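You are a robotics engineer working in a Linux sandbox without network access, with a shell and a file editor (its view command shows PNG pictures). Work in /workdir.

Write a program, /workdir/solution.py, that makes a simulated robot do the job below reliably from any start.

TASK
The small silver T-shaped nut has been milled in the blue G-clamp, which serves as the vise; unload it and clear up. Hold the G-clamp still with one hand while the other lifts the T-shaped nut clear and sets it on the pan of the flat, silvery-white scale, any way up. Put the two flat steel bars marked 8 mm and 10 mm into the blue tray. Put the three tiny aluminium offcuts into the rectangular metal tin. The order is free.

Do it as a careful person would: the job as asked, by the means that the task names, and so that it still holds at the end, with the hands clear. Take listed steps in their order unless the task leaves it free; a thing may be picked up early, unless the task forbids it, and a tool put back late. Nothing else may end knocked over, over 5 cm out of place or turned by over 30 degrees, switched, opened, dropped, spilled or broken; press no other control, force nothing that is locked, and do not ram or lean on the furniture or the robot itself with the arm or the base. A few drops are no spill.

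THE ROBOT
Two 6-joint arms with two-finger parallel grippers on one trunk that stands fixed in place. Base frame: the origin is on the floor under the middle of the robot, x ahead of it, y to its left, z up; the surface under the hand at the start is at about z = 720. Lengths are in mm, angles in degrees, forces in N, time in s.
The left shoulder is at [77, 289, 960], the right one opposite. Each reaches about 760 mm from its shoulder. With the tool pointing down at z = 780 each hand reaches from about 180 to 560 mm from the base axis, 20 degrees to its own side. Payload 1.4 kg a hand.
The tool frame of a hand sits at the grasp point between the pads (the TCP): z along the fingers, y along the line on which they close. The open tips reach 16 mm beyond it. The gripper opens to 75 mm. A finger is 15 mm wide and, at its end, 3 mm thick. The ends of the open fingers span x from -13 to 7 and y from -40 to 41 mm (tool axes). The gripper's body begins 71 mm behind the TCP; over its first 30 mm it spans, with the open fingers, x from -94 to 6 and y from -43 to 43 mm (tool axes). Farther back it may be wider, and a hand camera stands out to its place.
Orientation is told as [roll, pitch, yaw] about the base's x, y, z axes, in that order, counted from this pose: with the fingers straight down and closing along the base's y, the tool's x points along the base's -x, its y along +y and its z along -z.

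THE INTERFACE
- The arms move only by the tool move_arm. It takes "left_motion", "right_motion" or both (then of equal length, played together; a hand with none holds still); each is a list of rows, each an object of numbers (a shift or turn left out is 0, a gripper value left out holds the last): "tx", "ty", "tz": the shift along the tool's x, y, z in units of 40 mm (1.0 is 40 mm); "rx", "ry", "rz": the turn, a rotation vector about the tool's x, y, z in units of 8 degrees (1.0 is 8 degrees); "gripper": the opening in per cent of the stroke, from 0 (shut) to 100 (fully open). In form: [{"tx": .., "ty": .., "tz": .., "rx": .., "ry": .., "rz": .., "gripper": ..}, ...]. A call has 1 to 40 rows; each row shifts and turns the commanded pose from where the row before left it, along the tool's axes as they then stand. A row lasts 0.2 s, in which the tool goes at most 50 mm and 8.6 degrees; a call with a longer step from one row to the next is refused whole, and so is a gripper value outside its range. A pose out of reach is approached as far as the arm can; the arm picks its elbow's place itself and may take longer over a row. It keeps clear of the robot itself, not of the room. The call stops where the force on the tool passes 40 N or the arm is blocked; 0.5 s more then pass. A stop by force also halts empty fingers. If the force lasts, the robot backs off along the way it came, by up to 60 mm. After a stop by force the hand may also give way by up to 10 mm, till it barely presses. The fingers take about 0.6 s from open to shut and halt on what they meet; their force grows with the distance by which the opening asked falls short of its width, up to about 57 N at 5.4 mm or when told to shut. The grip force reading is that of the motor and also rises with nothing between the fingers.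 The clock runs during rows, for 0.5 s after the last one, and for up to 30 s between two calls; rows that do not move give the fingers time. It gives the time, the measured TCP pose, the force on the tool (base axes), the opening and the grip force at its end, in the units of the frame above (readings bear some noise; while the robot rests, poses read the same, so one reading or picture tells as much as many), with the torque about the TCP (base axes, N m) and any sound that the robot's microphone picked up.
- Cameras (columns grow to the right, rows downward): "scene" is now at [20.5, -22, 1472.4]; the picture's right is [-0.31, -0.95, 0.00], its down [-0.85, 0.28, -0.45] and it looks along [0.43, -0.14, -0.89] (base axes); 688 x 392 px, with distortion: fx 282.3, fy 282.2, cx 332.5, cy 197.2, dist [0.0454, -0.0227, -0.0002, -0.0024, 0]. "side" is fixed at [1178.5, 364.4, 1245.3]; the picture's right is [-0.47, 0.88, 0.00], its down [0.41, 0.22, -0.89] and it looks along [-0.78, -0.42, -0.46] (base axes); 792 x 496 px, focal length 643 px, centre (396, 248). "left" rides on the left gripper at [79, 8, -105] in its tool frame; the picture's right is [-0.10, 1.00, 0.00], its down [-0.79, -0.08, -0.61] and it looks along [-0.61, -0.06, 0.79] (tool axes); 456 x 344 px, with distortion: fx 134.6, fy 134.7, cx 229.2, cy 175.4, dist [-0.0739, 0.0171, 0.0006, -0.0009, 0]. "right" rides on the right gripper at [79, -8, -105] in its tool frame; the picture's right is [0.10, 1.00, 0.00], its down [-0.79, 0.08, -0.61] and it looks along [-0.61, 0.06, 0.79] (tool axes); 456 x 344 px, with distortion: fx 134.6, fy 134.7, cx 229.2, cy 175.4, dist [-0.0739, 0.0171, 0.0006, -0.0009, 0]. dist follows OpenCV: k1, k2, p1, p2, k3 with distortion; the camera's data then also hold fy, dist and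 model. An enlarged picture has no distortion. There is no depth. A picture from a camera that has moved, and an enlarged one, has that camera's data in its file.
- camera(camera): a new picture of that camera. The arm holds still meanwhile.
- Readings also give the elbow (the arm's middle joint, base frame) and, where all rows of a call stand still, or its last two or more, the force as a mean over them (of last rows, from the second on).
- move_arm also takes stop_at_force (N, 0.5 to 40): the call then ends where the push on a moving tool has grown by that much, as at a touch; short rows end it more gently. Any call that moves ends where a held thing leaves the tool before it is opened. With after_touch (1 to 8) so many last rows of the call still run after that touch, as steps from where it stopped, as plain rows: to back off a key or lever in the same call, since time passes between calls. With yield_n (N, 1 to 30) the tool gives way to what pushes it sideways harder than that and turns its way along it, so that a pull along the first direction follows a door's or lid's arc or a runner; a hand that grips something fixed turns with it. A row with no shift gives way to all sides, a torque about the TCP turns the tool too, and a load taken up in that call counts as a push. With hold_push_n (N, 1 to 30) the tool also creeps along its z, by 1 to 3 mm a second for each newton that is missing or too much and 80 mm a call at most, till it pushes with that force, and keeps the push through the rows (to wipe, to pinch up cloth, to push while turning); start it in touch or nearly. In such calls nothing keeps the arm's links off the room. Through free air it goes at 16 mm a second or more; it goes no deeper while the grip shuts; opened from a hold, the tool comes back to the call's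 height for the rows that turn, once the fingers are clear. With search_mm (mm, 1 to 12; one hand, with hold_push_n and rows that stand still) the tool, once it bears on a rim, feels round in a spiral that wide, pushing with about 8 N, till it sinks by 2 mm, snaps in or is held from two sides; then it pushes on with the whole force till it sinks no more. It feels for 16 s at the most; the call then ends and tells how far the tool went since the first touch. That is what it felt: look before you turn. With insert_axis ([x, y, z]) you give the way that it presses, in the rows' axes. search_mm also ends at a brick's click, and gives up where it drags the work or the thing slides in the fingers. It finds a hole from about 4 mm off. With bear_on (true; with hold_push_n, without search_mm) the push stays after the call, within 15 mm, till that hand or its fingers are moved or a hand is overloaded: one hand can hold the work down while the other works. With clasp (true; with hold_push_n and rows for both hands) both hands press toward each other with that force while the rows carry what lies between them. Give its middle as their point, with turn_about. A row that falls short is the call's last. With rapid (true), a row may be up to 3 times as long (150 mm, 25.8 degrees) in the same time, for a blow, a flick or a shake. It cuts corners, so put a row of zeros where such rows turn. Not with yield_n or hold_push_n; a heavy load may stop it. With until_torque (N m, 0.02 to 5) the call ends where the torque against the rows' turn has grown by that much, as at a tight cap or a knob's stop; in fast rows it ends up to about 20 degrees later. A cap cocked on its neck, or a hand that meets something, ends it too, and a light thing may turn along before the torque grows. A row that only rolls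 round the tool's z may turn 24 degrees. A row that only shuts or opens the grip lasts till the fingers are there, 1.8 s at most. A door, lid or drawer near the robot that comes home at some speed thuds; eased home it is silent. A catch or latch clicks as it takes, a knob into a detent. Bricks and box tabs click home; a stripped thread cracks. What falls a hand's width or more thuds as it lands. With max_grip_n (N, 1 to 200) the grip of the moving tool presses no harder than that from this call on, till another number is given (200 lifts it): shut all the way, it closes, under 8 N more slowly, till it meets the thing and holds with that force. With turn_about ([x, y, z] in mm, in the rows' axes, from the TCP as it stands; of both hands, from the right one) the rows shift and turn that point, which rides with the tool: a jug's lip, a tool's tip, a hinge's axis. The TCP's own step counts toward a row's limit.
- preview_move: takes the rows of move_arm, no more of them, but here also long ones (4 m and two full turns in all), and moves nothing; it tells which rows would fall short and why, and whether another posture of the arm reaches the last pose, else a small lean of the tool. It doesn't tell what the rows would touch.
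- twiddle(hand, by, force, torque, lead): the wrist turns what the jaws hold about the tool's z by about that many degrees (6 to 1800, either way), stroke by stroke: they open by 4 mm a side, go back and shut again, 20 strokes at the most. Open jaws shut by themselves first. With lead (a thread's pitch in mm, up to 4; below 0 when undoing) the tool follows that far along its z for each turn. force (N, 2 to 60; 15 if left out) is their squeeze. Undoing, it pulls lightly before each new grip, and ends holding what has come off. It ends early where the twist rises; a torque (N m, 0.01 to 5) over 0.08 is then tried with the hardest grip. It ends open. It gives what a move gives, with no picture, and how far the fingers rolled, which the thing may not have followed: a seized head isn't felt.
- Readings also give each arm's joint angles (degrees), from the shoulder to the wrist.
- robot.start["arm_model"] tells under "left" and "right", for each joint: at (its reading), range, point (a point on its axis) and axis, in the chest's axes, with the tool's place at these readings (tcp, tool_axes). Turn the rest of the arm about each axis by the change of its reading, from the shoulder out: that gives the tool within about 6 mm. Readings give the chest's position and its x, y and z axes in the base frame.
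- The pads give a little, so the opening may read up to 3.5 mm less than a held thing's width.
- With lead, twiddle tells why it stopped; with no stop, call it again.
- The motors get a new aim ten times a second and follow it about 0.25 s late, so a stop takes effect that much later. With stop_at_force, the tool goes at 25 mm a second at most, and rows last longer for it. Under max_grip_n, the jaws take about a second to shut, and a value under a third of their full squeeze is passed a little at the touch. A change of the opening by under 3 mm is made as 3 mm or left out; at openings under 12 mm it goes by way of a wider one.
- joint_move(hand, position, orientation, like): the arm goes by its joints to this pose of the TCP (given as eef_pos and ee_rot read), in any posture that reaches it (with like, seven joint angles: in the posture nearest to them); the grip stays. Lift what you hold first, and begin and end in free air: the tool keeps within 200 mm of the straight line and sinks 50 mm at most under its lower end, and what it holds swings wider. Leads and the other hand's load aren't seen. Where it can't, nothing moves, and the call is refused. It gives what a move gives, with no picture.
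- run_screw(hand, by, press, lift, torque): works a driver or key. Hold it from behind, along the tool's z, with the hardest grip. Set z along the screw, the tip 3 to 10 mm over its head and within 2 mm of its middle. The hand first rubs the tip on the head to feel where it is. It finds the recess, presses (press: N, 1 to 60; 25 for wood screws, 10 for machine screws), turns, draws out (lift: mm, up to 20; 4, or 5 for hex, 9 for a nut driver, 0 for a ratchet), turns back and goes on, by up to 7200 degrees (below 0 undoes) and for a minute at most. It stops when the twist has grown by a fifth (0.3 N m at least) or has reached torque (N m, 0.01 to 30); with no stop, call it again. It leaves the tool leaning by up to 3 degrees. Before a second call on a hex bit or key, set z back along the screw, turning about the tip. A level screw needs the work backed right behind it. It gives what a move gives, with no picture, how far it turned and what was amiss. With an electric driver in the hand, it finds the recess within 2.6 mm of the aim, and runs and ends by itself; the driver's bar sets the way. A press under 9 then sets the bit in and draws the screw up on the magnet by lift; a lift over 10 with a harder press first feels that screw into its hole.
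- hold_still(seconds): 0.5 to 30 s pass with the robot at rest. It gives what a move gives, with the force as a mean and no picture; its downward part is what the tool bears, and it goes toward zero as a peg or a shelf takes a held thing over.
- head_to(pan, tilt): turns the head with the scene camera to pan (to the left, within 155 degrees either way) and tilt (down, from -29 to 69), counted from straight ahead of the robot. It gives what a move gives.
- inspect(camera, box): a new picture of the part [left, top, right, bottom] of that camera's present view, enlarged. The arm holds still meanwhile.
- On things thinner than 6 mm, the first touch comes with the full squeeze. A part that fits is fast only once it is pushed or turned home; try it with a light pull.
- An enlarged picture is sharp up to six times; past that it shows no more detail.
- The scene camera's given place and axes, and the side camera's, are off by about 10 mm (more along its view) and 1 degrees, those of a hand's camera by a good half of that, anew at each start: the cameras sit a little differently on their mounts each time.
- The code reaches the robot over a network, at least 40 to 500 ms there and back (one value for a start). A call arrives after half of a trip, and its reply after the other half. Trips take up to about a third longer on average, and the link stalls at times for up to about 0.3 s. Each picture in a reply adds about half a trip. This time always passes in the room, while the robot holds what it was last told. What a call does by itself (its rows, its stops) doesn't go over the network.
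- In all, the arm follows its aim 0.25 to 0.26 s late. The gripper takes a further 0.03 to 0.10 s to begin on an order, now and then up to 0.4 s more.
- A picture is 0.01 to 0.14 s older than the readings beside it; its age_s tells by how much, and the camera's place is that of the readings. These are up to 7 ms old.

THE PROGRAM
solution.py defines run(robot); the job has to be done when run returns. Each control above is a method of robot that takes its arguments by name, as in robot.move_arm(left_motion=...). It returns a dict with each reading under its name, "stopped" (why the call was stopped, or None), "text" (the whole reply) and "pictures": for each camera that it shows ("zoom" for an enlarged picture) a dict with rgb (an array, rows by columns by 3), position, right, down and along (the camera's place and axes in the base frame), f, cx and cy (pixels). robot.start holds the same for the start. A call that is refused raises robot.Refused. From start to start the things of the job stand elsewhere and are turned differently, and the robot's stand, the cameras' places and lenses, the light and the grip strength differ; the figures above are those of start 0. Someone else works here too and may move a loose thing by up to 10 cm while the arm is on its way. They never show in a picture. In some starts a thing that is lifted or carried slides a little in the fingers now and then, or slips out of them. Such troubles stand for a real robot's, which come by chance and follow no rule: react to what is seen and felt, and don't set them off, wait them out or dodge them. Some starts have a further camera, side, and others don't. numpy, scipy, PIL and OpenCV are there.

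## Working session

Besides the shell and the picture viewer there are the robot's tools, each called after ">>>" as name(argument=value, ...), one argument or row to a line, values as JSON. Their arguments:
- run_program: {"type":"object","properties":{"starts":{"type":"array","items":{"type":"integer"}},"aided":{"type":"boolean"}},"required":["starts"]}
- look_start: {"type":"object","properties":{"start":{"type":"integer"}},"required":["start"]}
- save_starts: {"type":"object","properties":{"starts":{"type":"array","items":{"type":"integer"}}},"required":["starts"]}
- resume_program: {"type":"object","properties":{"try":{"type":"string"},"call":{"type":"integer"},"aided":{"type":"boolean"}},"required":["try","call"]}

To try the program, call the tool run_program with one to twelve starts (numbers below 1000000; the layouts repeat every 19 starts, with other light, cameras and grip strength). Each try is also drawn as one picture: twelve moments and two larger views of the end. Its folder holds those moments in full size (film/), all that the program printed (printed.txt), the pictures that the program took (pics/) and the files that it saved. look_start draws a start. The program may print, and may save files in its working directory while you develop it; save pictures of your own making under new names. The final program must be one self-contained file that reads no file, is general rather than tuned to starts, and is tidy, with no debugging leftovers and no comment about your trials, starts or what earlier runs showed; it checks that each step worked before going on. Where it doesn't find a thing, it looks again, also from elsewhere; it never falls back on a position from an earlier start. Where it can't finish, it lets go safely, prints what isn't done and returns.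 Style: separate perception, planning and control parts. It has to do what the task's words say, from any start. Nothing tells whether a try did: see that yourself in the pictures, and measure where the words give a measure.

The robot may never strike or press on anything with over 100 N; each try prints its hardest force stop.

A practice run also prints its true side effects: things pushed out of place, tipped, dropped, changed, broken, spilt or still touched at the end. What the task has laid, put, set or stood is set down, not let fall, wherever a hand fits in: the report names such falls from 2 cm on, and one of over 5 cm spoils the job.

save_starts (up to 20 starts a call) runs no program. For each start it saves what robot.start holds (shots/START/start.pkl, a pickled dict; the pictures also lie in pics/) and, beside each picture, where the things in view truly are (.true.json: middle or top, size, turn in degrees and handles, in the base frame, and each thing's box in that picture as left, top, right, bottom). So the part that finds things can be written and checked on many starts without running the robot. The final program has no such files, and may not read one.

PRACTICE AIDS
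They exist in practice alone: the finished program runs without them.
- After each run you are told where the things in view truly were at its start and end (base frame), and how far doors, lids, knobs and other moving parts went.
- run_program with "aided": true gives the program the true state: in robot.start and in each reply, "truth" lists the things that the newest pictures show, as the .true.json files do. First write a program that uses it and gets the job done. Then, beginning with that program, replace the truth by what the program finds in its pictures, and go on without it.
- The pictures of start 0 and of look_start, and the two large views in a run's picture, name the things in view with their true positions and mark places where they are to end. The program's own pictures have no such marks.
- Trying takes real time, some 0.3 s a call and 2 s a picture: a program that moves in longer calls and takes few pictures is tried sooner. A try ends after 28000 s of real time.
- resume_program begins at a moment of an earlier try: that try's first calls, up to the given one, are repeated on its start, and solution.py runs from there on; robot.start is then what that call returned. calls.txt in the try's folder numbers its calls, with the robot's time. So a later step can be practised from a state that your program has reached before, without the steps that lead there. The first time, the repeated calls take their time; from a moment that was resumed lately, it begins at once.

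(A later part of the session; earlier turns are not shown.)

```bash
cd /workdir; cat src/d_world.py
```

```text
class ArmModel:
    """Where a hand and its camera truly are, given the pose that the motors read."""

    WANDER = np.array([1.1, 1.1, 1.1, 0.004, 0.004, 0.003])

    def __init__(self, belief, kinematics, mount):
        self.belief, self.kinematics, self.mount = belief, kinematics, mount
        self.offsets = belief.add(0, radians([0.5, 0.6, 0.5, 3.3, 1.4, 3.1]))
        self.sag = belief.add(0, radians([0.5, 0.5, 1.0, 0.5]))
        self.stand = belief.add(0, [13, 2, 4, 0.01, 0.01, 0.001])
        self.lens = belief.add(0, [3, 3, 8, 0.007, 0.007, 0.007])
        self.wander = belief.add(0, self.WANDER)
        self.slots = np.concatenate([self.offsets, self.sag, self.stand, self.lens, self.wander])
        self.last_seen = pose()

    def tool(self, reading, mean=None):
        mean = self.belief.mean if mean is None else mean
        joints = self.kinematics.solve(reading)[0]
        _, shoulder, elbow, wrist, yaw, _ = np.moveaxis(joints, -1, 0)
        pitch = shoulder + elbow + wrist
        load = vectors(np.sin(shoulder), np.sin(shoulder + elbow), np.sin(pitch), np.tanh(3 * yaw))
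        bent = joints + mean[self.offsets]
        bent[..., 1:5] += load * mean[self.sag]
        root, wander = pose(self.kinematics.root), mean[self.wander]
        plain, true = self.kinematics.forward(np.stack([joints, bent]))
        true = root @ twist(mean[self.stand]) @ inverse(root) @ true @ inverse(plain) @ reading
        return pose(true[..., :3, 3] + wander[:3], rot(wander[3:]) @ true[..., :3, :3])

    def reading(self, tool, rounds=3):
        """What the motors must read for the hand to be at a pose."""
        reading = tool
        for _ in range(rounds):
            reading = tool @ inverse(self.tool(reading)) @ reading
        return reading

    def eye(self, mean=None):
        """The camera's pose in the tool frame."""
        return self.mount @ twist((self.belief.mean if mean is None else mean)[self.lens])

    def camera(self, mean, view):
        return self.tool(view.given @ inverse(self.mount), mean) @ self.eye(mean)

    def arrive(self, view):
        """Take note that the arm has moved on since its last picture."""
        distance, angle = apart(self.last_seen, view.given)
        self.belief.fade(self.wander, 0.9 * np.exp(-distance / 200 - angle), self.WANDER)
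        self.last_seen = view.given


def place_of(frame):
    return np.array([frame[0, 3], frame[1, 3], np.arctan2(frame[1, 0], frame[0, 0])])


def cast(view, camera, pixels, height):
    """Where the rays through pixels meet a level plane."""
    rays = view.rays(pixels) @ camera[:3, :3].T
    return (camera[:3, 3] + rays * ((height - camera[2, 3]) / np.minimum(rays[:, 2:], -1e-3)))[:, :2]


def edge_nearness(sights, height, origin, cell, shape):
    """On a grid in a level plane: how near an edge of each direction is, and last how near any are."""
    points, tangents = [], []
    for view, camera in sights:
        free = view.blocked[tuple(np.round(view.points[:, ::-1]).astype(int).T)] == 0
        here, ahead = (cast(view, camera, (view.points + k * view.tangents)[free], height) for k in (0, 1))
        points.append((here - origin) / cell)
        tangents.append(unit(ahead - here))
    near = np.exp(-0.5 * np.square(distance_maps(np.concatenate(points), np.concatenate(tangents), shape) / 1.4))
    busy = near.mean(0, keepdims=True)
    return np.round(100 * np.concatenate([near - busy, busy])).astype(np.int16)


def match_outline(shape, sights, level, region, allowed):
    """Yield the places (x, y, yaw) in a region at which a part's outline meets the edges seen, best first."""
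    outline, cell = shape.outline, np.clip(shape.radius / 25, 1.0, 2.5)
    spots = vectors(*np.meshgrid(*[np.arange(low, high, cell) for low, high in region.T]))
    (rows, columns), rim = spots.shape[:2], int(shape.radius / cell) + 2
    near = edge_nearness(sights, level + outline.point[:, 2].mean(), region[0] - rim * cell, cell,
                         (rows + 2 * rim, columns + 2 * rim))

    def mean_at(points, layers):
        total = np.zeros((rows, columns), np.int16)
        for (u, v), layer in zip(np.round(points[:, :2] / cell).astype(int) + rim, layers):
            total += near[layer, v:v + rows, u:u + columns]
        return total / np.float32(100 * max(len(points), 1))

    lengthwise = np.abs(outline.tangent[:, 0]) > 0.7
    best, best_yaw = np.zeros((2, rows, columns), np.float32)
    for yaw in np.arange(0, shape.period, 1.6 * cell / shape.radius):
        turn = about(Z, yaw).T
        along, across = (mean_at(outline.point[part] @ turn, direction_bin(outline.tangent[part] @ turn))
                         for part in (lengthwise, ~lengthwise))
        score = (along + across + np.minimum(along, across)) / 3
        if len(shape.lettering):
            score += 0.3 * mean_at(shape.lettering @ turn, itertools.repeat(BINS))
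        best_yaw[score > best] = yaw
        np.maximum(best, score, out=best)
    good = best > 0.2
    best[good] *= allowed(spots[good])
    while best.max() > 0.2:
        v, u = np.unravel_index(best.argmax(), best.shape)
        yield np.append(spots[v, u], best_yaw[v, u])
        cv2.circle(best, (int(u), int(v)), int(0.45 * shape.size[1] / cell), 0, -1)


def blueness(sights, points):
    """How much bluer than red the pictures are at these points, from -1 to 1."""
    colours = [np.zeros((0, 3))]
    for view, camera in sights:
        local = apply(inverse(camera), points)
        colours.append(sample(view.rgb, view.pixels(local))[view.shows(local)])
    red, _, blue = np.concatenate(colours).T
    return np.median((blue - red) / (blue + red + 1)) if len(red) else 0.0


Trial = namedtuple("Trial", "likeness place thing fit")

# How like a part something must look to be taken for it from afar and from close by, and to be worth a closer look.
SURE, LIKELY, FAINT = 0.65, 0.55, 0.33


class World:
    """What is known of the bench: the parts on it and the errors of the cameras and arms."""

    REGION = np.array([[130.0, -780.0], [860.0, 780.0]])

    def __init__(self, arms):
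        self.belief = Belief()
        self.head = self.belief.add(0, [5, 5, 18, 0.013, 0.013, 0.013])
        self.models = {hand: ArmModel(self.belief, arm.kinematics, arm.mount) for hand, arm in arms.items()}
        self.lasting = len(self.belief.mean)
        self.things = []
        self.clutter = None

    def locate(self, mean, view):
        if view.camera == "scene":
            return view.given @ twist(mean[self.head])
        return self.models[view.camera].camera(mean, view)

    def sights(self, views):
        return [(view, self.locate(self.belief.mean, view)) for view in views]

    def frame(self, thing):
        return thing.frame(self.belief.mean)

    def size(self, thing):
        return self.belief.mean[thing.slot[3:]]

    def all(self, shape):
        return [thing for thing in self.things if thing.shape.name == shape.name]

    def holders(self):
        return [thing for thing in self.things if thing.shape.floor]

    def lies_in(self, thing, holder):
        return thing.level > BENCH and holder.outside(self.belief.mean, self.frame(thing)[:3, 3]) < 0

    def new_thing(self, shape, place, level, spread=(2.5, 2.5, 0.05)):
        return Thing(shape, self.belief.add(np.append(place, shape.size), np.append(spread, shape.slack)), level)

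    def sighted_thing(self, view, shape, place, level, spread):
        """A part supposed at a place in a picture: it moves with the errors of that camera."""
        thing = self.new_thing(shape, place, level, spread)
        marks = apply(self.frame(thing), [[0, 0, shape.size[2]], [10, 0, shape.size[2]]])
        rays = apply(inverse(self.locate(self.belief.mean, view)), marks)

        def seen_place(mean):
            camera = self.locate(mean, view)
            ways = rays @ camera[:3, :3].T
            middle, ahead = camera[:3, 3] + ways * (marks[:, 2:] - camera[2, 3]) / ways[:, 2:]
            return np.append(middle[:2], (ahead - middle) @ about(Z, place[2])[:, 1] / 10)

        self.belief.tie(thing.slot[:3], seen_place, self.camera_slots(view))
        return thing

    def stow(self, shape, holder, local):
        """Add a part that lies at a known place in a holder."""
        thing = self.new_thing(shape, place_of(self.frame(holder) @ local), BENCH + holder.shape.floor)
        self.belief.tie(thing.slot[:2], lambda mean: (holder.frame(mean) @ local)[:2, 3], holder.slot[:3])
        thing.stowed = True
        self.things.append(thing)
        return thing

    def camera_slots(self, view):
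        return self.head if view.camera == "scene" else self.models[view.camera].slots

    def showing(self, views, thing):
        points = thing.points(self.belief.mean, thing.shape.outline.point)
        return [view for view, camera in self.sights(views) if view.shows(apply(inverse(camera), points)).any()]

    def gap(self, thing, other, mean):
        """The distance between the footprints of two parts."""
        return min(b.outside(mean, a.points(mean, a.shape.outline.point)).min()
                   for a, b in ((thing, other), (other, thing)))

    def fit(self, views, things):
        occluders = self.things + [thing for thing in things if thing not in self.things]
        return self.belief.fit(views, things, occluders, self.locate, self.camera_slots(views[0]))

    def calibrate_mount(self, view):
        """Find a hand's camera relative to its open fingertips."""
        model, size = self.models[view.camera], len(self.belief.mean)
        tips = self.new_thing(FINGERTIPS, np.zeros(3), 0, np.zeros(3))
        fit = self.belief.fit([view], [tips], [], lambda mean, _: model.eye(mean), model.lens)
        if fit.support[tips] > 0.75:
            self.belief.adopt(fit)
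        self.belief.truncate(size)
        return fit.support[tips] > 0.75

    def likeness(self, views, thing, mean):
        """How well the pictures bear a part out: its edges are there, both ways, and no others cross it."""
        shape = thing.shape
        near = [other for other in self.things if other is not thing and self.gap(thing, other, mean) < 40]
        found, shown, stray, ink, length = np.zeros(3), np.zeros(3), 0, 0, 1
        for view in views:
            trace = Trace(view, [thing] + near, self.things + [thing], mean, self.locate)
            own = trace.owner == 0
            if not own.any():
                continue
            found += np.bincount(trace.axis[own], trace.measure(mean, 0)[2][own], 3)
            shown += np.bincount(trace.axis[own], trace.share[own], 3)
            length += (trace.share * trace.blur)[own].sum() / shape.blur * shape.spacing
            top = thing.level + mean[thing.slot[5]]
            depth = thing.outside(mean, cast(view, self.locate(mean, view), view.points[trace.unexplained(mean)], top))
            stray += np.count_nonzero((depth < 6) & (depth > -shape.blank))
            ink += np.count_nonzero(depth < -shape.blank) * (len(shape.lettering) > 0)
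        weakest = (found[:2] / np.maximum(shown[:2], 6)).min()
        tidiness = -stray / length * (1 if shape.blank else 0.3)
        return (found.sum() / max(shown.sum(), 1) + weakest) / 2 + tidiness + min(ink / length / 2, 0.15)

    def colour_fits(self, views, thing):
        """The tray is bluer than the bench round it, and the tin is not."""
        if thing.shape not in (TRAY, TIN):
            return True
        inside, outside = (blueness(self.sights(views), thing.points(self.belief.mean, thing.shape.outline.point * scale))
                           for scale in ([0.8, 0.8, 1], [1.5, 1.6, 0]))
        return (inside - outside > 0.11) == (thing.shape is TRAY)

    def free_spots(self, shape, level, spots):
        """Where the middle of such a part could be at a level, given the other parts."""
        free, held = np.ones(len(spots), bool), np.full(len(spots), level == BENCH)
        margin = 0.35 * shape.size[:2].min()
        for other in self.things:
            if other.shape is CLAMP:
                free &= other.distance(self.belief.mean, np.insert(spots, 2, level + 4, 1), 50) > min(margin, 6)
            elif other.shape.floor and BENCH + other.shape.floor == level:
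                held |= other.outside(self.belief.mean, spots) < 0
            elif other.level == level:
                free &= other.outside(self.belief.mean, spots) > margin
        return free & held

    def try_thing(self, views, shape, place, level, spread=(2.5, 2.5, 0.05)):
        """The likeness of a part supposed at a place, and the belief that would result."""
        size = len(self.belief.mean)
        thing = self.sighted_thing(views[0], shape, place, level, spread)
        views, trial = self.showing(views, thing), Trial(-1.0, place, thing, None)
        if views and self.colour_fits(views, thing):
            fit = self.fit(views, [thing])
            trial = Trial(self.likeness(views, thing, fit.mean), place, thing, fit)
        self.belief.truncate(size)
        return trial

    def candidates(self, views, shapes, region, levels=(BENCH,), count=4):
        """Trials of a part at the likeliest places in a region, best first."""
        trials = []
        for shape, level in itertools.product(shapes, levels):
            if self.free_spots(shape, level, cuboid(*np.linspace(*region, 15).T, [0])[:, :2]).any():
                places = match_outline(shape, self.sights(views), level, region, partial(self.free_spots, shape, level))
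                trials += [self.try_thing(views, shape, place, level) for place in itertools.islice(places, count)]
        return sorted(trials, key=lambda trial: -trial.likeness)

    def admit(self, views, candidates, wanted, least):
        """Add the best candidates to the world, as far as they are convincing."""
        found = []
        for likeness, place, thing, _ in candidates:
            if len(found) < wanted and likeness > least - 0.1 and self.free_spots(thing.shape, thing.level, place[None, :2]):
                trial = self.try_thing(views, thing.shape, place, thing.level)
                if trial.likeness > least:
                    self.belief.adopt(trial.fit)
                    self.things.append(trial.thing)
                    found.append(trial.thing)
        return found

    def find_near(self, views, shapes, point, reach, least):
        """Look round a point for one part, on the bench and in the holders, and add it to the world."""
        levels = {BENCH} | {BENCH + holder.shape.floor for holder in self.holders() if shapes[0].radius < 50}
        candidates = self.candidates(views, shapes, point[:2] + [[-reach], [reach]], sorted(levels))
        return next(iter(self.admit(views, candidates, 1, least)), None)

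    def shows_elsewhere(self, views, thing):
        """Whether the pictures show a part some way off the place where it is believed to be."""
        middle = self.frame(thing)[:2, 3]
        self.things.remove(thing)
        candidates = self.candidates(views, [thing.shape], middle + [[-120], [120]], [thing.level], 2)
        self.things.append(thing)
        return any(trial.likeness > SURE and np.linalg.norm(trial.place[:2] - middle) > 12 for trial in candidates)

    def map_clutter(self, views):
        """Note where strong edges that belong to no known part suggest other things on the bench."""
        spots = []
        for view, camera in self.sights(views):
            pixels = view.points[view.strengths > 0.45]
            foreign = np.ones(len(pixels), bool)
            for thing, share in itertools.product(self.things, (-0.6, 0, 0.5, 1)):
                height = thing.level + share * thing.shape.size[2]
                foreign &= thing.outside(self.belief.mean, cast(view, camera, pixels, height)) > 5
            spots.append(cast(view, camera, pixels[foreign], BENCH + 8))
        spots = np.concatenate(spots)
        self.clutter = cKDTree(spots[cKDTree(spots).query(spots, [8])[0][:, 0] < 6])

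    def observe(self, views):
        """Correct the belief with a hand's pictures, and tell how well each part in them was borne out."""
        self.models[views[0].camera].arrive(views[0])
        things = [thing for thing in self.things if self.showing(views, thing)]
        fit = self.fit(views, things)
        doubted = [thing for thing in things if fit.support[thing] < 0.4]
        if doubted:
            rest = self.fit(views, [thing for thing in things if thing not in doubted])
            fit = Fit(rest.mean, rest.covariance, fit.support | rest.support, fit.extent | rest.extent)
        if sum(fit.extent[thing] for thing in things if fit.support[thing] > 0.55) > 25:
            self.belief.adopt(fit)
        return fit

    def in_sight(self, thing, eye):
        """The share of a part's top outline that no other part hides from a point."""
        points = thing.points(self.belief.mean, thing.shape.outline.point)
        return 1 - Trace.hidden(points, eye, [other for other in self.things if other is not thing],
                                self.belief.mean).mean()

    def forget(self):
        self.things = []
        self.belief.truncate(self.lasting)
```

```bash
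cd /workdir; cat src/e_plan.py src/f_control.py
```

```text
# ======================================================================================
# Planning
# ======================================================================================

# A pose of a hand relative to a part, with the opening to come in with and the width to expect.
Grasp = namedtuple("Grasp", "cost hand thing local opening width lean roll")
# A pose of a hand relative to a holder at which a carried part stands on the holder's floor.
Drop = namedtuple("Drop", "cost thing local")
# All that it takes to put one part away; hold is the other hand's grasp of the clamp, if one is needed.
Plan = namedtuple("Plan", "cost grasp drop hold")

BARRED = 100.0
TRAVEL_HEIGHT = 72.0
COLUMN = (0.0, 25.0, 50.0, 75.0)
RELEASE_SPARE = 7.0
# The front, side and top of the beam on which the arms stand.
BEAM = np.array([150.0, 420.0, 860.0])


def other_hand(hand):
    return HANDS[1 - HANDS.index(hand)]


def holdable_lines():
    """Stretches of the clamp that two fingers can grip squarely: both ends and the width."""
    line = clamp_centre_line()
    frame = [[*a + 4 * unit(b - a), *b - 4 * unit(b - a), 21.5] for a, b in zip(line, line[1:])]
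    return np.array(frame + [[start, *SCREW_AXIS, end, *SCREW_AXIS, 11.6] for start, end in ((-76, -62), (-15, 0))])


HOLDS = holdable_lines()


def shortfall(value, wanted, scale):
    return np.square(np.maximum(wanted - value, 0) / scale)


def clearance_cost(clearance, wanted=10.0, least=1.0):
    return shortfall(clearance, wanted, 3) + BARRED * (clearance < least)


def crowding_cost(gap):
    return shortfall(gap, 38, 7)


def carry_points(frames, points):
    """Each set of points taken through its own frame."""
    return points @ frames[:, :3, :3].swapaxes(1, 2) + frames[:, None, :3, 3]


def lowest(tool, opening):
    """The height of the hand's lowest point."""
    balls = apply(tool, Gripper.BALLS[:, :3])[..., 2] - Gripper.BALLS[:, 3]
    return np.minimum(apply(tool, Gripper.fingers(opening))[..., 2].min(-1), balls.min(-1))


def beyond_beam(tool):
    """How far each of the hand's balls lies in front of the beam, beside it and above it."""
    x, y, z = np.moveaxis(apply(tool, Gripper.BALLS[:, :3]), -1, 0)
    return vectors(x, np.abs(y), z) - BEAM


def pinch_pose(axes, spot, tip_height, band, opening):
    """Tool poses whose lower tip is at tip_height and whose pads meet a band of heights over a spot."""
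    tips = carry_points(pose(axes=axes), Gripper.fingers(opening))[..., 2].min(1)
    pads = apply(pose(axes=axes), Gripper.PAD)
    heights = pads[..., 2] + (tip_height - tips)[:, None]
    touching = (heights > band[0]) & (heights < np.maximum(band[1], heights.min(1, keepdims=True) + 3))
    middle = (pads * touching[..., None]).sum(1) / np.maximum(touching.sum(1), 1)[:, None]
    return pose(np.column_stack([spot - middle[:, :2], tip_height - tips]), axes)


class Planner:
    """Chooses poses for the hands by random search on smooth costs."""

    def __init__(self, world):
        self.world = world
        self.random = np.random.default_rng(1)

    def minimise(self, cost, bounds, count=900):
        low, high = np.array(bounds, float).T
        trials = self.random.uniform(low, high, (count, len(low)))
        for scale in np.geomspace(0.1, 0.012, 6):
            costs = cost(trials)
            best = trials[np.argsort(costs)[:14]]
            jitter = self.random.normal(0, scale * (high - low), (12 * len(best), len(low)))
            trials = np.concatenate([best, np.clip(np.repeat(best, 12, 0) + jitter, low, high)])
        return best[:1], costs.min()

    @staticmethod
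    def with_dear_part(costs, dear, keep=200):
        """Add a slow cost for the best candidates only, and rule out the others."""
        chosen = np.argsort(costs)[:keep]
        total = costs + 10 * BARRED
        total[chosen] = costs[chosen] + dear(chosen)
        return total

    def bearing(self, hand, point):
        offset = point[:2] - self.world.models[hand].kinematics.root[:2]
        return np.arctan2(offset[1], offset[0])

    def reach_cost(self, hand, tools, rise=TRAVEL_HEIGHT):
        """The cost of coming near the beam at each pose, and near the joints' limits there and on the way up."""
        model = self.world.models[hand]
        readings = model.reading(tools, 2)
        margin, above = degrees(model.kinematics.margin(np.stack([readings, raised(readings, rise)])))
        beam = (np.linalg.norm(np.maximum(beyond_beam(readings), 0), axis=-1) - Gripper.BALLS[:, 3]).min(-1)
        return (shortfall(np.maximum(margin, 0), 12, 5) + (margin < 1e-6) * (BARRED - margin)
                + shortfall(above, 6, 4) + clearance_cost(beam, 26, 12))

    def distance(self, points, skip=(), within=30.0):
        """The distance of points from the nearest known part."""
        result, low = np.full(points.shape[:-1], within), points[..., 2] < BENCH + 52 + within
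        for thing in self.world.things:
            if thing not in skip and low.any():
                result[low] = np.minimum(result[low], thing.distance(self.world.belief.mean, points[low], within))
        return result

    def obstacle_cost(self, tools, fingers, floor, skip):
        """The cost of coming near parts and clutter with the hand, and near the floor with its body."""
        points, balls = carry_points(tools, fingers), apply(tools, Gripper.BALLS[:, :3])
        body = np.minimum(self.distance(balls, within=50.0), balls[..., 2] - floor) - Gripper.BALLS[:, 3]
        clutter, low = np.full(points.shape[:-1], 8.0), points[..., 2] < BENCH + 18
        clutter[low] = np.minimum(self.world.clutter.query(points[low][:, :2], distance_upper_bound=8)[0], 8)
        return (clearance_cost(self.distance(points, skip, 12.0).min(1)) + clearance_cost(body.min(1), 14, 3)
                + shortfall(clutter.min(1), 8, 3))

    def grasp(self, hand, thing, hold=None):
        """The best way for a hand to take a small part by two opposite sides, beside the other hand's hold."""
        frame, (length, width, height) = self.world.frame(thing), self.world.size(thing)
        yaw, bearing = np.arctan2(frame[1, 0], frame[0, 0]), self.bearing(hand, frame[:3, 3])
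        long = length > Gripper.STROKE - 20

        def poses(trials):
            heading, lean, roll, slide, spare = trials.T
            turn = heading - yaw
            skew = wrap(2 * turn) / 2 if long else wrap(4 * turn) / 4
            across = np.where(long | (np.abs(np.cos(turn)) > np.sqrt(0.5)), width, length)
            span = np.minimum(length * np.abs(np.sin(turn)) + width * np.abs(np.cos(turn)),
                              (across + 24 * np.abs(np.sin(skew))) / np.maximum(np.cos(skew), 0.1))
            opening = np.minimum(span + 2 * spare, Gripper.STROKE)
            spot = frame[:2, 3] + slide[:, None] * vectors(np.cos(heading - skew), np.sin(heading - skew))
            band = (thing.level, thing.level + min(height, 12))
            return pinch_pose(attitude(heading, lean, roll), spot, thing.level + 1, band, opening), opening, skew, across

        def cost(trials):
            _, lean, roll, slide, spare = trials.T
            tools, opening, skew, _ = poses(trials)
            costs = (np.square(degrees(skew) / (9 if long else 14)) + BARRED * (np.abs(skew) > radians(40 if long else 45))
                     + np.square(degrees(roll) / (3.5 if long else 5)) + np.square((degrees(lean) - 18) / 25)
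                     + np.square(slide / (0.1 * length)) + shortfall(spare, 12, 4) + self.reach_cost(hand, tools))

            def dear(chosen):
                result = self.obstacle_cost(tools[chosen], Gripper.fingers(opening[chosen]), thing.level, [thing])
                if hold:
                    column = raised(tools[chosen], np.array(COLUMN)[:, None])
                    gap = self.arm_gap(hand, column, 50, self.tool(hold)[None], hold.opening).min(0)
                    result += crowding_cost(gap) + BARRED * (gap < 8)
                return result
            return self.with_dear_part(costs, dear)

        best, total = self.minimise(cost, [(bearing - 2.3, bearing + 2.3), radians([0, 54]), radians([-12, 12]),
                                           (-0.3 * length, 0.3 * length), (4, 12)])
        tool, opening, _, across = (values[0] for values in poses(best))
        return Grasp(total, hand, thing, inverse(frame) @ tool, opening, across, best[0, 1], best[0, 2])

    def tool(self, plan):
        """The pose of the hand at a grasp or a drop, by what is now known of its part."""
        return self.world.frame(plan.thing) @ plan.local

    def load(self, grasp):
        """Points on a grasped part, in the tool frame."""
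        length, width, height = self.world.size(grasp.thing)
        grid = cuboid(np.linspace(-length, length, int(length / 8) + 1) / 2, np.linspace(-width, width, 4) / 2, (0, height))
        return apply(inverse(grasp.local), grid)

    def drop(self, grasp, holder, goal):
        """The best pose at which to set a grasped part down near one of a holder's spots."""
        frame, load, spots, leeway = self.world.frame(holder), self.load(grasp), np.array(goal.spots), goal.leeway
        bearing, level = self.bearing(grasp.hand, frame[:3, 3]), BENCH + holder.shape.floor
        points = np.concatenate([load, Gripper.fingers(grasp.width + 2 * RELEASE_SPARE)])
        skip = [grasp.thing] + [holder] * (holder.shape is SCALE)
        tilt_scale = 6 if grasp.thing.shape in BAR else 14

        def poses(trials):
            spot = spots[np.minimum(trials[:, 0].astype(int), len(spots) - 1)] + trials[:, 1:3]
            turned = pose(axes=attitude(*trials[:, 3:].T))
            middle = apply(frame, np.insert(spot, 2, 0, 1)) - apply(turned, load.mean(0))
            middle[:, 2] = level + 1 - apply(turned, points)[..., 2].min(1)
            return pose(middle) @ turned

        def cost(trials):
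            tools = poses(trials)
            tilt = degrees(np.hypot(trials[:, 4] - grasp.lean, trials[:, 5] - grasp.roll))
            costs = (np.square(trials[:, 1:3] / leeway).sum(1) + np.square(tilt / tilt_scale)
                     + 0.3 * np.square(trials[:, 3] - bearing) + self.reach_cost(grasp.hand, tools))
            return self.with_dear_part(costs, lambda chosen: self.obstacle_cost(tools[chosen], points, level, skip), 300)

        best, total = self.minimise(cost, [(0, len(spots)), *[(-side, side) for side in leeway],
                                           (bearing - 1.9, bearing + 1.9), radians([0, 54]), radians([-12, 12])], 1500)
        return Drop(total, holder, inverse(frame) @ poses(best)[0])

    def arm_balls(self, hand, tools, opening):
        """Balls (centres and radii) that cover the hand and the forearm at each pose."""
        kinematics = self.world.models[hand].kinematics
        links = kinematics.links(kinematics.solve(tools)[0])
        fingers = Gripper.fingers(opening)[1::5]
        parts = [(apply(tools, fingers), 4), (apply(tools, Gripper.BALLS[:, :3]), Gripper.BALLS[:, 3]),
                 (apply(links[4], np.outer([-30, -65], X)), 32), (apply(links[3], np.outer([0, 35], Z)), 42),
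                 (apply(links[2], vectors(-60, 0, np.arange(0, 240, 45))), 36)]
        radii = [np.broadcast_to(radius, centres.shape[-2]) for centres, radius in parts]
        return np.concatenate([centres for centres, _ in parts], -2), np.concatenate(radii)

    def arm_gap(self, hand, tools, opening, other_tools, other_opening):
        """For each pose of one hand, the least distance between the arms over all poses of the other."""
        centres, radii = self.arm_balls(hand, tools, opening)
        others, other_radii = self.arm_balls(other_hand(hand), other_tools, other_opening)
        gaps = [cKDTree(others[:, other_radii == radius].reshape(-1, 3)).query(centres)[0] - radius
                for radius in np.unique(other_radii)]
        return (np.min(gaps, 0) - radii).min(-1)

    def hold(self, clamp, plan):
        """The best way for the other hand to grip the clamp's frame or screw while a plan is carried out."""
        grasp = plan.grasp
        hand, frame = other_hand(grasp.hand), self.world.frame(clamp)
        bearing = self.bearing(hand, frame[:3, 3])
        working, onward = raised(self.tool(grasp), np.array(COLUMN)), self.onward(plan)

        def poses(trials):
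            index = np.minimum(trials[:, 0].astype(int), len(HOLDS) - 1)
            start, end = (apply(frame, HOLDS[index, k:k + 3]) for k in (0, 3))
            middle, width = start + (trials[:, :1] - index[:, None]) * (end - start), HOLDS[index, 6]
            heading = np.arctan2(*(end - start).T[1::-1]) + trials[:, 1]
            heading += np.pi * (np.cos(heading - bearing - trials[:, 5]) < 0)
            opening = width + 2 * trials[:, 4]
            band = middle[:, 2:] - 2, middle[:, 2:] + 2
            axes = attitude(heading, *trials[:, 2:4].T)
            return pinch_pose(axes, middle[:, :2], middle[:, 2] - 10, band, opening), opening, width

        def cost(trials):
            tools, opening, width = poses(trials)
            costs = (np.square(degrees(trials[:, 1]) / 4) + np.square(degrees(trials[:, 3]) / 8) + 0.5 * (width < 15)
                     + np.square((degrees(trials[:, 2]) - 18) / 30) + shortfall(trials[:, 4], 10, 4)
                     + self.reach_cost(hand, tools))

            def dear(chosen):
                fingers = Gripper.fingers(opening[chosen])
                points = carry_points(tools[chosen], fingers)
                inside = self.distance(np.concatenate([points, points + 7 * Z], 1), within=12.0).min(1)
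                gap, later = (self.arm_gap(hand, tools[chosen], 45, poses_of_other, grasp.opening)
                              for poses_of_other in (working, onward))
                return (self.obstacle_cost(tools[chosen], fingers, BENCH, [clamp]) + clearance_cost(inside, 8)
                        + crowding_cost(gap) + np.minimum(shortfall(later, 35, 8), 6))
            return self.with_dear_part(costs, dear, 500)

        best, total = self.minimise(cost, [(0, len(HOLDS)), radians([-8, 8]), radians([0, 56]), radians([-20, 20]),
                                           (6, 12), (-0.6, 0.6)], 2500)
        tool, opening, width = (values[0] for values in poses(best))
        return Grasp(total, hand, clamp, inverse(frame) @ tool, opening, width, best[0, 2], best[0, 3])

    def onward(self, plan):
        return self.route(plan.grasp.hand, self.tool(plan.grasp), self.tool(plan.drop), plan.grasp.opening)

    def transfer(self, hand, thing, holder, goal, hold=None):
        grasp = self.grasp(hand, thing, hold)
        drop = self.drop(grasp, holder, goal)
        return Plan(grasp.cost + drop.cost + (hold.cost if hold else 0), grasp, drop, hold)

    def plan(self, thing, holder, goal, clamp=None):
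        """The best plan for either hand, if there is any. With a clamp, hold and grasp are adapted in turns."""
        plans = [self.transfer(hand, thing, holder, goal) for hand in HANDS]
        if clamp:
            plans, lone = [], [plan for plan in plans if plan.cost < BARRED]
            for plan in lone:
                for _ in range(3):
                    plan = self.transfer(plan.grasp.hand, thing, holder, goal, self.hold(clamp, plan))
                    plans.append(plan)
        return min((plan for plan in plans if plan.cost < BARRED), key=lambda plan: plan.cost, default=None)

    def viewpoint(self, hand, point, turn=0.0, lean=0.3, distance=220.0, steepness=1.0):
        """A pose from which the hand's camera looks down on a point, past the fingers."""
        eye, bearing = self.world.models[hand].eye(), self.bearing(hand, point)

        def poses(trials):
            tools = pose(point + trials[:, :3], attitude(trials[:, 3], trials[:, 4]))
            return raised(tools, np.maximum(BENCH + TRAVEL_HEIGHT + 10 - lowest(tools, Gripper.STROKE), 0))

        def cost(trials):
            tools = poses(trials)
            sight = point - apply(tools, eye[:3, 3])
            aside = np.arccos(np.clip((unit(sight) * (tools[:, :3, :3] @ unit(Z - 0.3 * X))).sum(1), -1, 1))
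            return (np.square(aside / 0.3) + np.square(steepness * np.arccos(-unit(sight)[:, 2]) / 0.5)
                    + np.square((np.linalg.norm(sight, axis=1) - distance) / 50) + 3 * self.reach_cost(hand, tools, 0)
                    + np.square((trials[:, 3] - bearing - turn) / 0.25) + np.square((trials[:, 4] - lean) / 0.25))

        best, _ = self.minimise(cost, [(-300, 300), (-300, 300), (80, 230), (bearing - 1.2, bearing + 1.2), (0, 0.8)])
        return poses(best)[0]

    def route(self, hand, start, goal, opening):
        """Waypoints that rise from one pose, cross above everything by turning the joints, and sink to another."""
        model = self.world.models[hand]
        ends = np.array([start, goal])
        high = raised(ends, np.maximum(BENCH + TRAVEL_HEIGHT - lowest(ends, opening), 0))
        joints = model.kinematics.solve(model.reading(high))[0]
        share = np.linspace(0, 1, 3 + int(np.abs(joints[1] - joints[0]).max() / radians(6)))[1:-1]
        across = model.tool(model.kinematics.forward(joints[0] + np.outer(share, joints[1] - joints[0])))
        bottom = lowest(high, opening)
        across = raised(across, bottom[0] + share * (bottom[1] - bottom[0]) - lowest(across, opening))
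        beyond = beyond_beam(across) - Gripper.BALLS[:, 3:] - 20
        across = raised(across, np.maximum(np.where(beyond[..., :2].max(-1) < 0, -beyond[..., 2], 0).max(-1), 0))
        return np.concatenate([high[:1], across, high[1:], ends[1:]])

    def standoff(self, hand, tool, thing):
        """The lowest safe pose above another from which the hand's camera sees a part well."""
        model = self.world.models[hand]
        poses = raised(tool, TRAVEL_HEIGHT + np.array([0, 30, 60, 90]))
        shares = [self.world.in_sight(thing, eye) for eye in apply(poses, model.eye()[:3, 3])]
        reached = model.kinematics.margin(model.reading(poses)) > 0
        return poses[np.argmax(np.minimum(shares, 0.9) * reached)]


# ======================================================================================
# Control
# ======================================================================================

class Trouble(Exception):
    """A step did not go as planned."""


def read_pose(reply, hand):
    axes = Rotation.from_euler("xyz", reply[hand + "_ee_rot"], degrees=True).as_matrix() @ DOWN
    return pose(reply[hand + "_eef_pos"], axes)


class Arm:
    """Drives one arm. Poses here are those that the motors read."""

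    FRICTION = radians([0.2, 0.8, 0.45, 0.4, 0.2, 0.25])
    ROW_TURN = radians(6)
    ROWS_PER_CALL = 40

    def __init__(self, robot, hand, reply):
        self.robot, self.hand = robot, hand
        self.kinematics = Kinematics(reply["chest position"], hand)
        self.read(reply)
        self.command = self.reading
        self.wide = View(robot.camera(camera=hand)["pictures"][hand], hand)
        self.mount = inverse(self.reading) @ self.wide.given
        self.parking = self.kinematics.forward(radians([90 * self.kinematics.side, 5, 95, 80, 0, 0]))

    def read(self, reply):
        self.reading, self.opening = read_pose(reply, self.hand), reply[self.hand + "_opening"]

    def joints(self, reading):
        return np.clip(self.kinematics.solve(reading)[0], self.kinematics.LOW - 0.03, self.kinematics.HIGH + 0.03)

    def send(self, rows):
        for first in range(0, len(rows), self.ROWS_PER_CALL):
            reply = self.robot.move_arm(**{self.hand + "_motion": rows[first:first + self.ROWS_PER_CALL]})
            self.read(reply)
            if reply["stopped"] or "out of reach" in reply["text"]:
                self.halt(reply["stopped"] or "fell short")

    def halt(self, reason):
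        """After a call that was cut short, the command is wherever the arm has got to."""
        self.command = self.reading
        raise Trouble(f"the {self.hand} arm {reason}")

    def rows_to(self, command):
        """The rows that take the commanded pose straight to another."""
        distance, angle = apart(self.command, command)
        count = max(1, int(np.ceil(max(distance / 48, angle / radians(8.4)))))
        path = blend(self.command, command, np.linspace(0, 1, count + 1))
        self.command = command
        numbers = [(*step[:3, 3] / 40, *degrees(rotvec(step[:3, :3])) / 8) for step in inverse(path[:-1]) @ path[1:]]
        return [dict(zip(("tx", "ty", "tz", "rx", "ry", "rz"), map(float, row))) for row in numbers]

    def follow(self, waypoints, stride=30.0, opening=None, rest=1):
        """Run through waypoints, starting and ending gently and leading each joint by its friction."""
        path = np.array([self.reading, *waypoints])
        joints = self.joints(path)
        distances, angles = np.array(list(map(apart, path, path[1:]))).T
        turns = np.maximum(angles, np.abs(np.diff(joints, axis=0)).max(1))
        lengths = np.maximum(np.maximum(distances / stride, turns / self.ROW_TURN), 1e-3)
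        marks, rows = np.append(0, np.cumsum(lengths)), []
        ease = np.minimum(np.arange(1, 3 + int(marks[-1] * 1.1)) * 0.35, 1)
        ease = np.minimum(ease, ease[::-1])
        lead, last = self.joints(self.command) - joints[0], joints[0]
        for mark in np.cumsum(ease) / ease.sum() * marks[-1]:
            index = min(np.searchsorted(marks, mark), len(lengths)) - 1
            aim = self.joints(blend(path[index], path[index + 1], (mark - marks[index]) / lengths[index]))
            lead, last = np.clip(lead + 3 * (aim - last), -self.FRICTION, self.FRICTION), aim
            rows += self.rows_to(self.kinematics.forward(aim + lead))
        rows += [{"tz": 0.0} for _ in range(rest)]
        if opening is not None:
            rows[len(rows) // 2]["gripper"] = float(100 * opening / Gripper.STROKE)
        self.send(rows)
        if apart(self.reading, self.kinematics.forward(last))[0] > 30:
            self.halt("did not get where it was sent")

    def grip(self, opening):
        self.send([{"gripper": float(100 * min(opening / Gripper.STROKE, 1))}])

    def settle_parked(self):
        """Give the robot the parking pose outright, so that the commanded pose is known again."""
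        turns = Rotation.from_matrix(self.parking[:3, :3] @ DOWN).as_euler("xyz", degrees=True)
        self.read(self.robot.joint_move(hand=self.hand, position=self.parking[:3, 3].tolist(), orientation=turns.tolist()))
        self.command = self.parking

    def picture(self, point, zoom):
        """An enlarged picture round a point that is given in the camera's frame."""
        box = self.wide.box(self.wide.pixels(point), zoom)
        for _ in range(3):
            view = View(self.robot.inspect(camera=self.hand, box=box)["pictures"]["zoom"], self.hand)
            if apart(view.given, self.reading @ self.mount)[0] < 1.5:
                break
            self.read(self.robot.hold_still(seconds=0.5))
        return view


class Head:
    """Covers the bench with enlarged pictures from the scene camera."""

    FOCAL = 1250.0

    def __init__(self, robot):
        self.robot = robot

    def pictures(self, pan, roots):
        self.robot.head_to(pan=pan, tilt=58)
        wide = View(self.robot.camera(camera="scene")["pictures"]["scene"], "scene")
        grid = cuboid(*[np.arange(low, high + 1, 20) for low, high in World.REGION.T], [BENCH + 15])
        grid = grid[np.min([np.linalg.norm((grid - root)[:, :2], axis=1) for root in roots], 0) < 800]
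        pixels = np.clip(wide.pixels(apply(inverse(wide.given), grid)), 0, wide.size)
        zoom = self.FOCAL / wide.focal[0]
        width, height = wide.size / zoom
        boxes = []
        for row in self.centres(pixels[:, 1], height):
            band = pixels[np.abs(pixels[:, 1] - row) < height / 3, 0]
            boxes += [wide.box(np.array([column, row]), zoom) for column in self.centres(band, width)]
        return [View(self.robot.inspect(camera="scene", box=box)["pictures"]["zoom"], "scene") for box in boxes]

    @staticmethod
    def centres(values, size):
        """The middles of overlapping tiles that cover a range."""
        low, high = values.min() + size / 2, values.max() - size / 2
        return np.linspace(low, high, 1 + int(np.ceil(max(high - low, 0) / (0.9 * size))))
```

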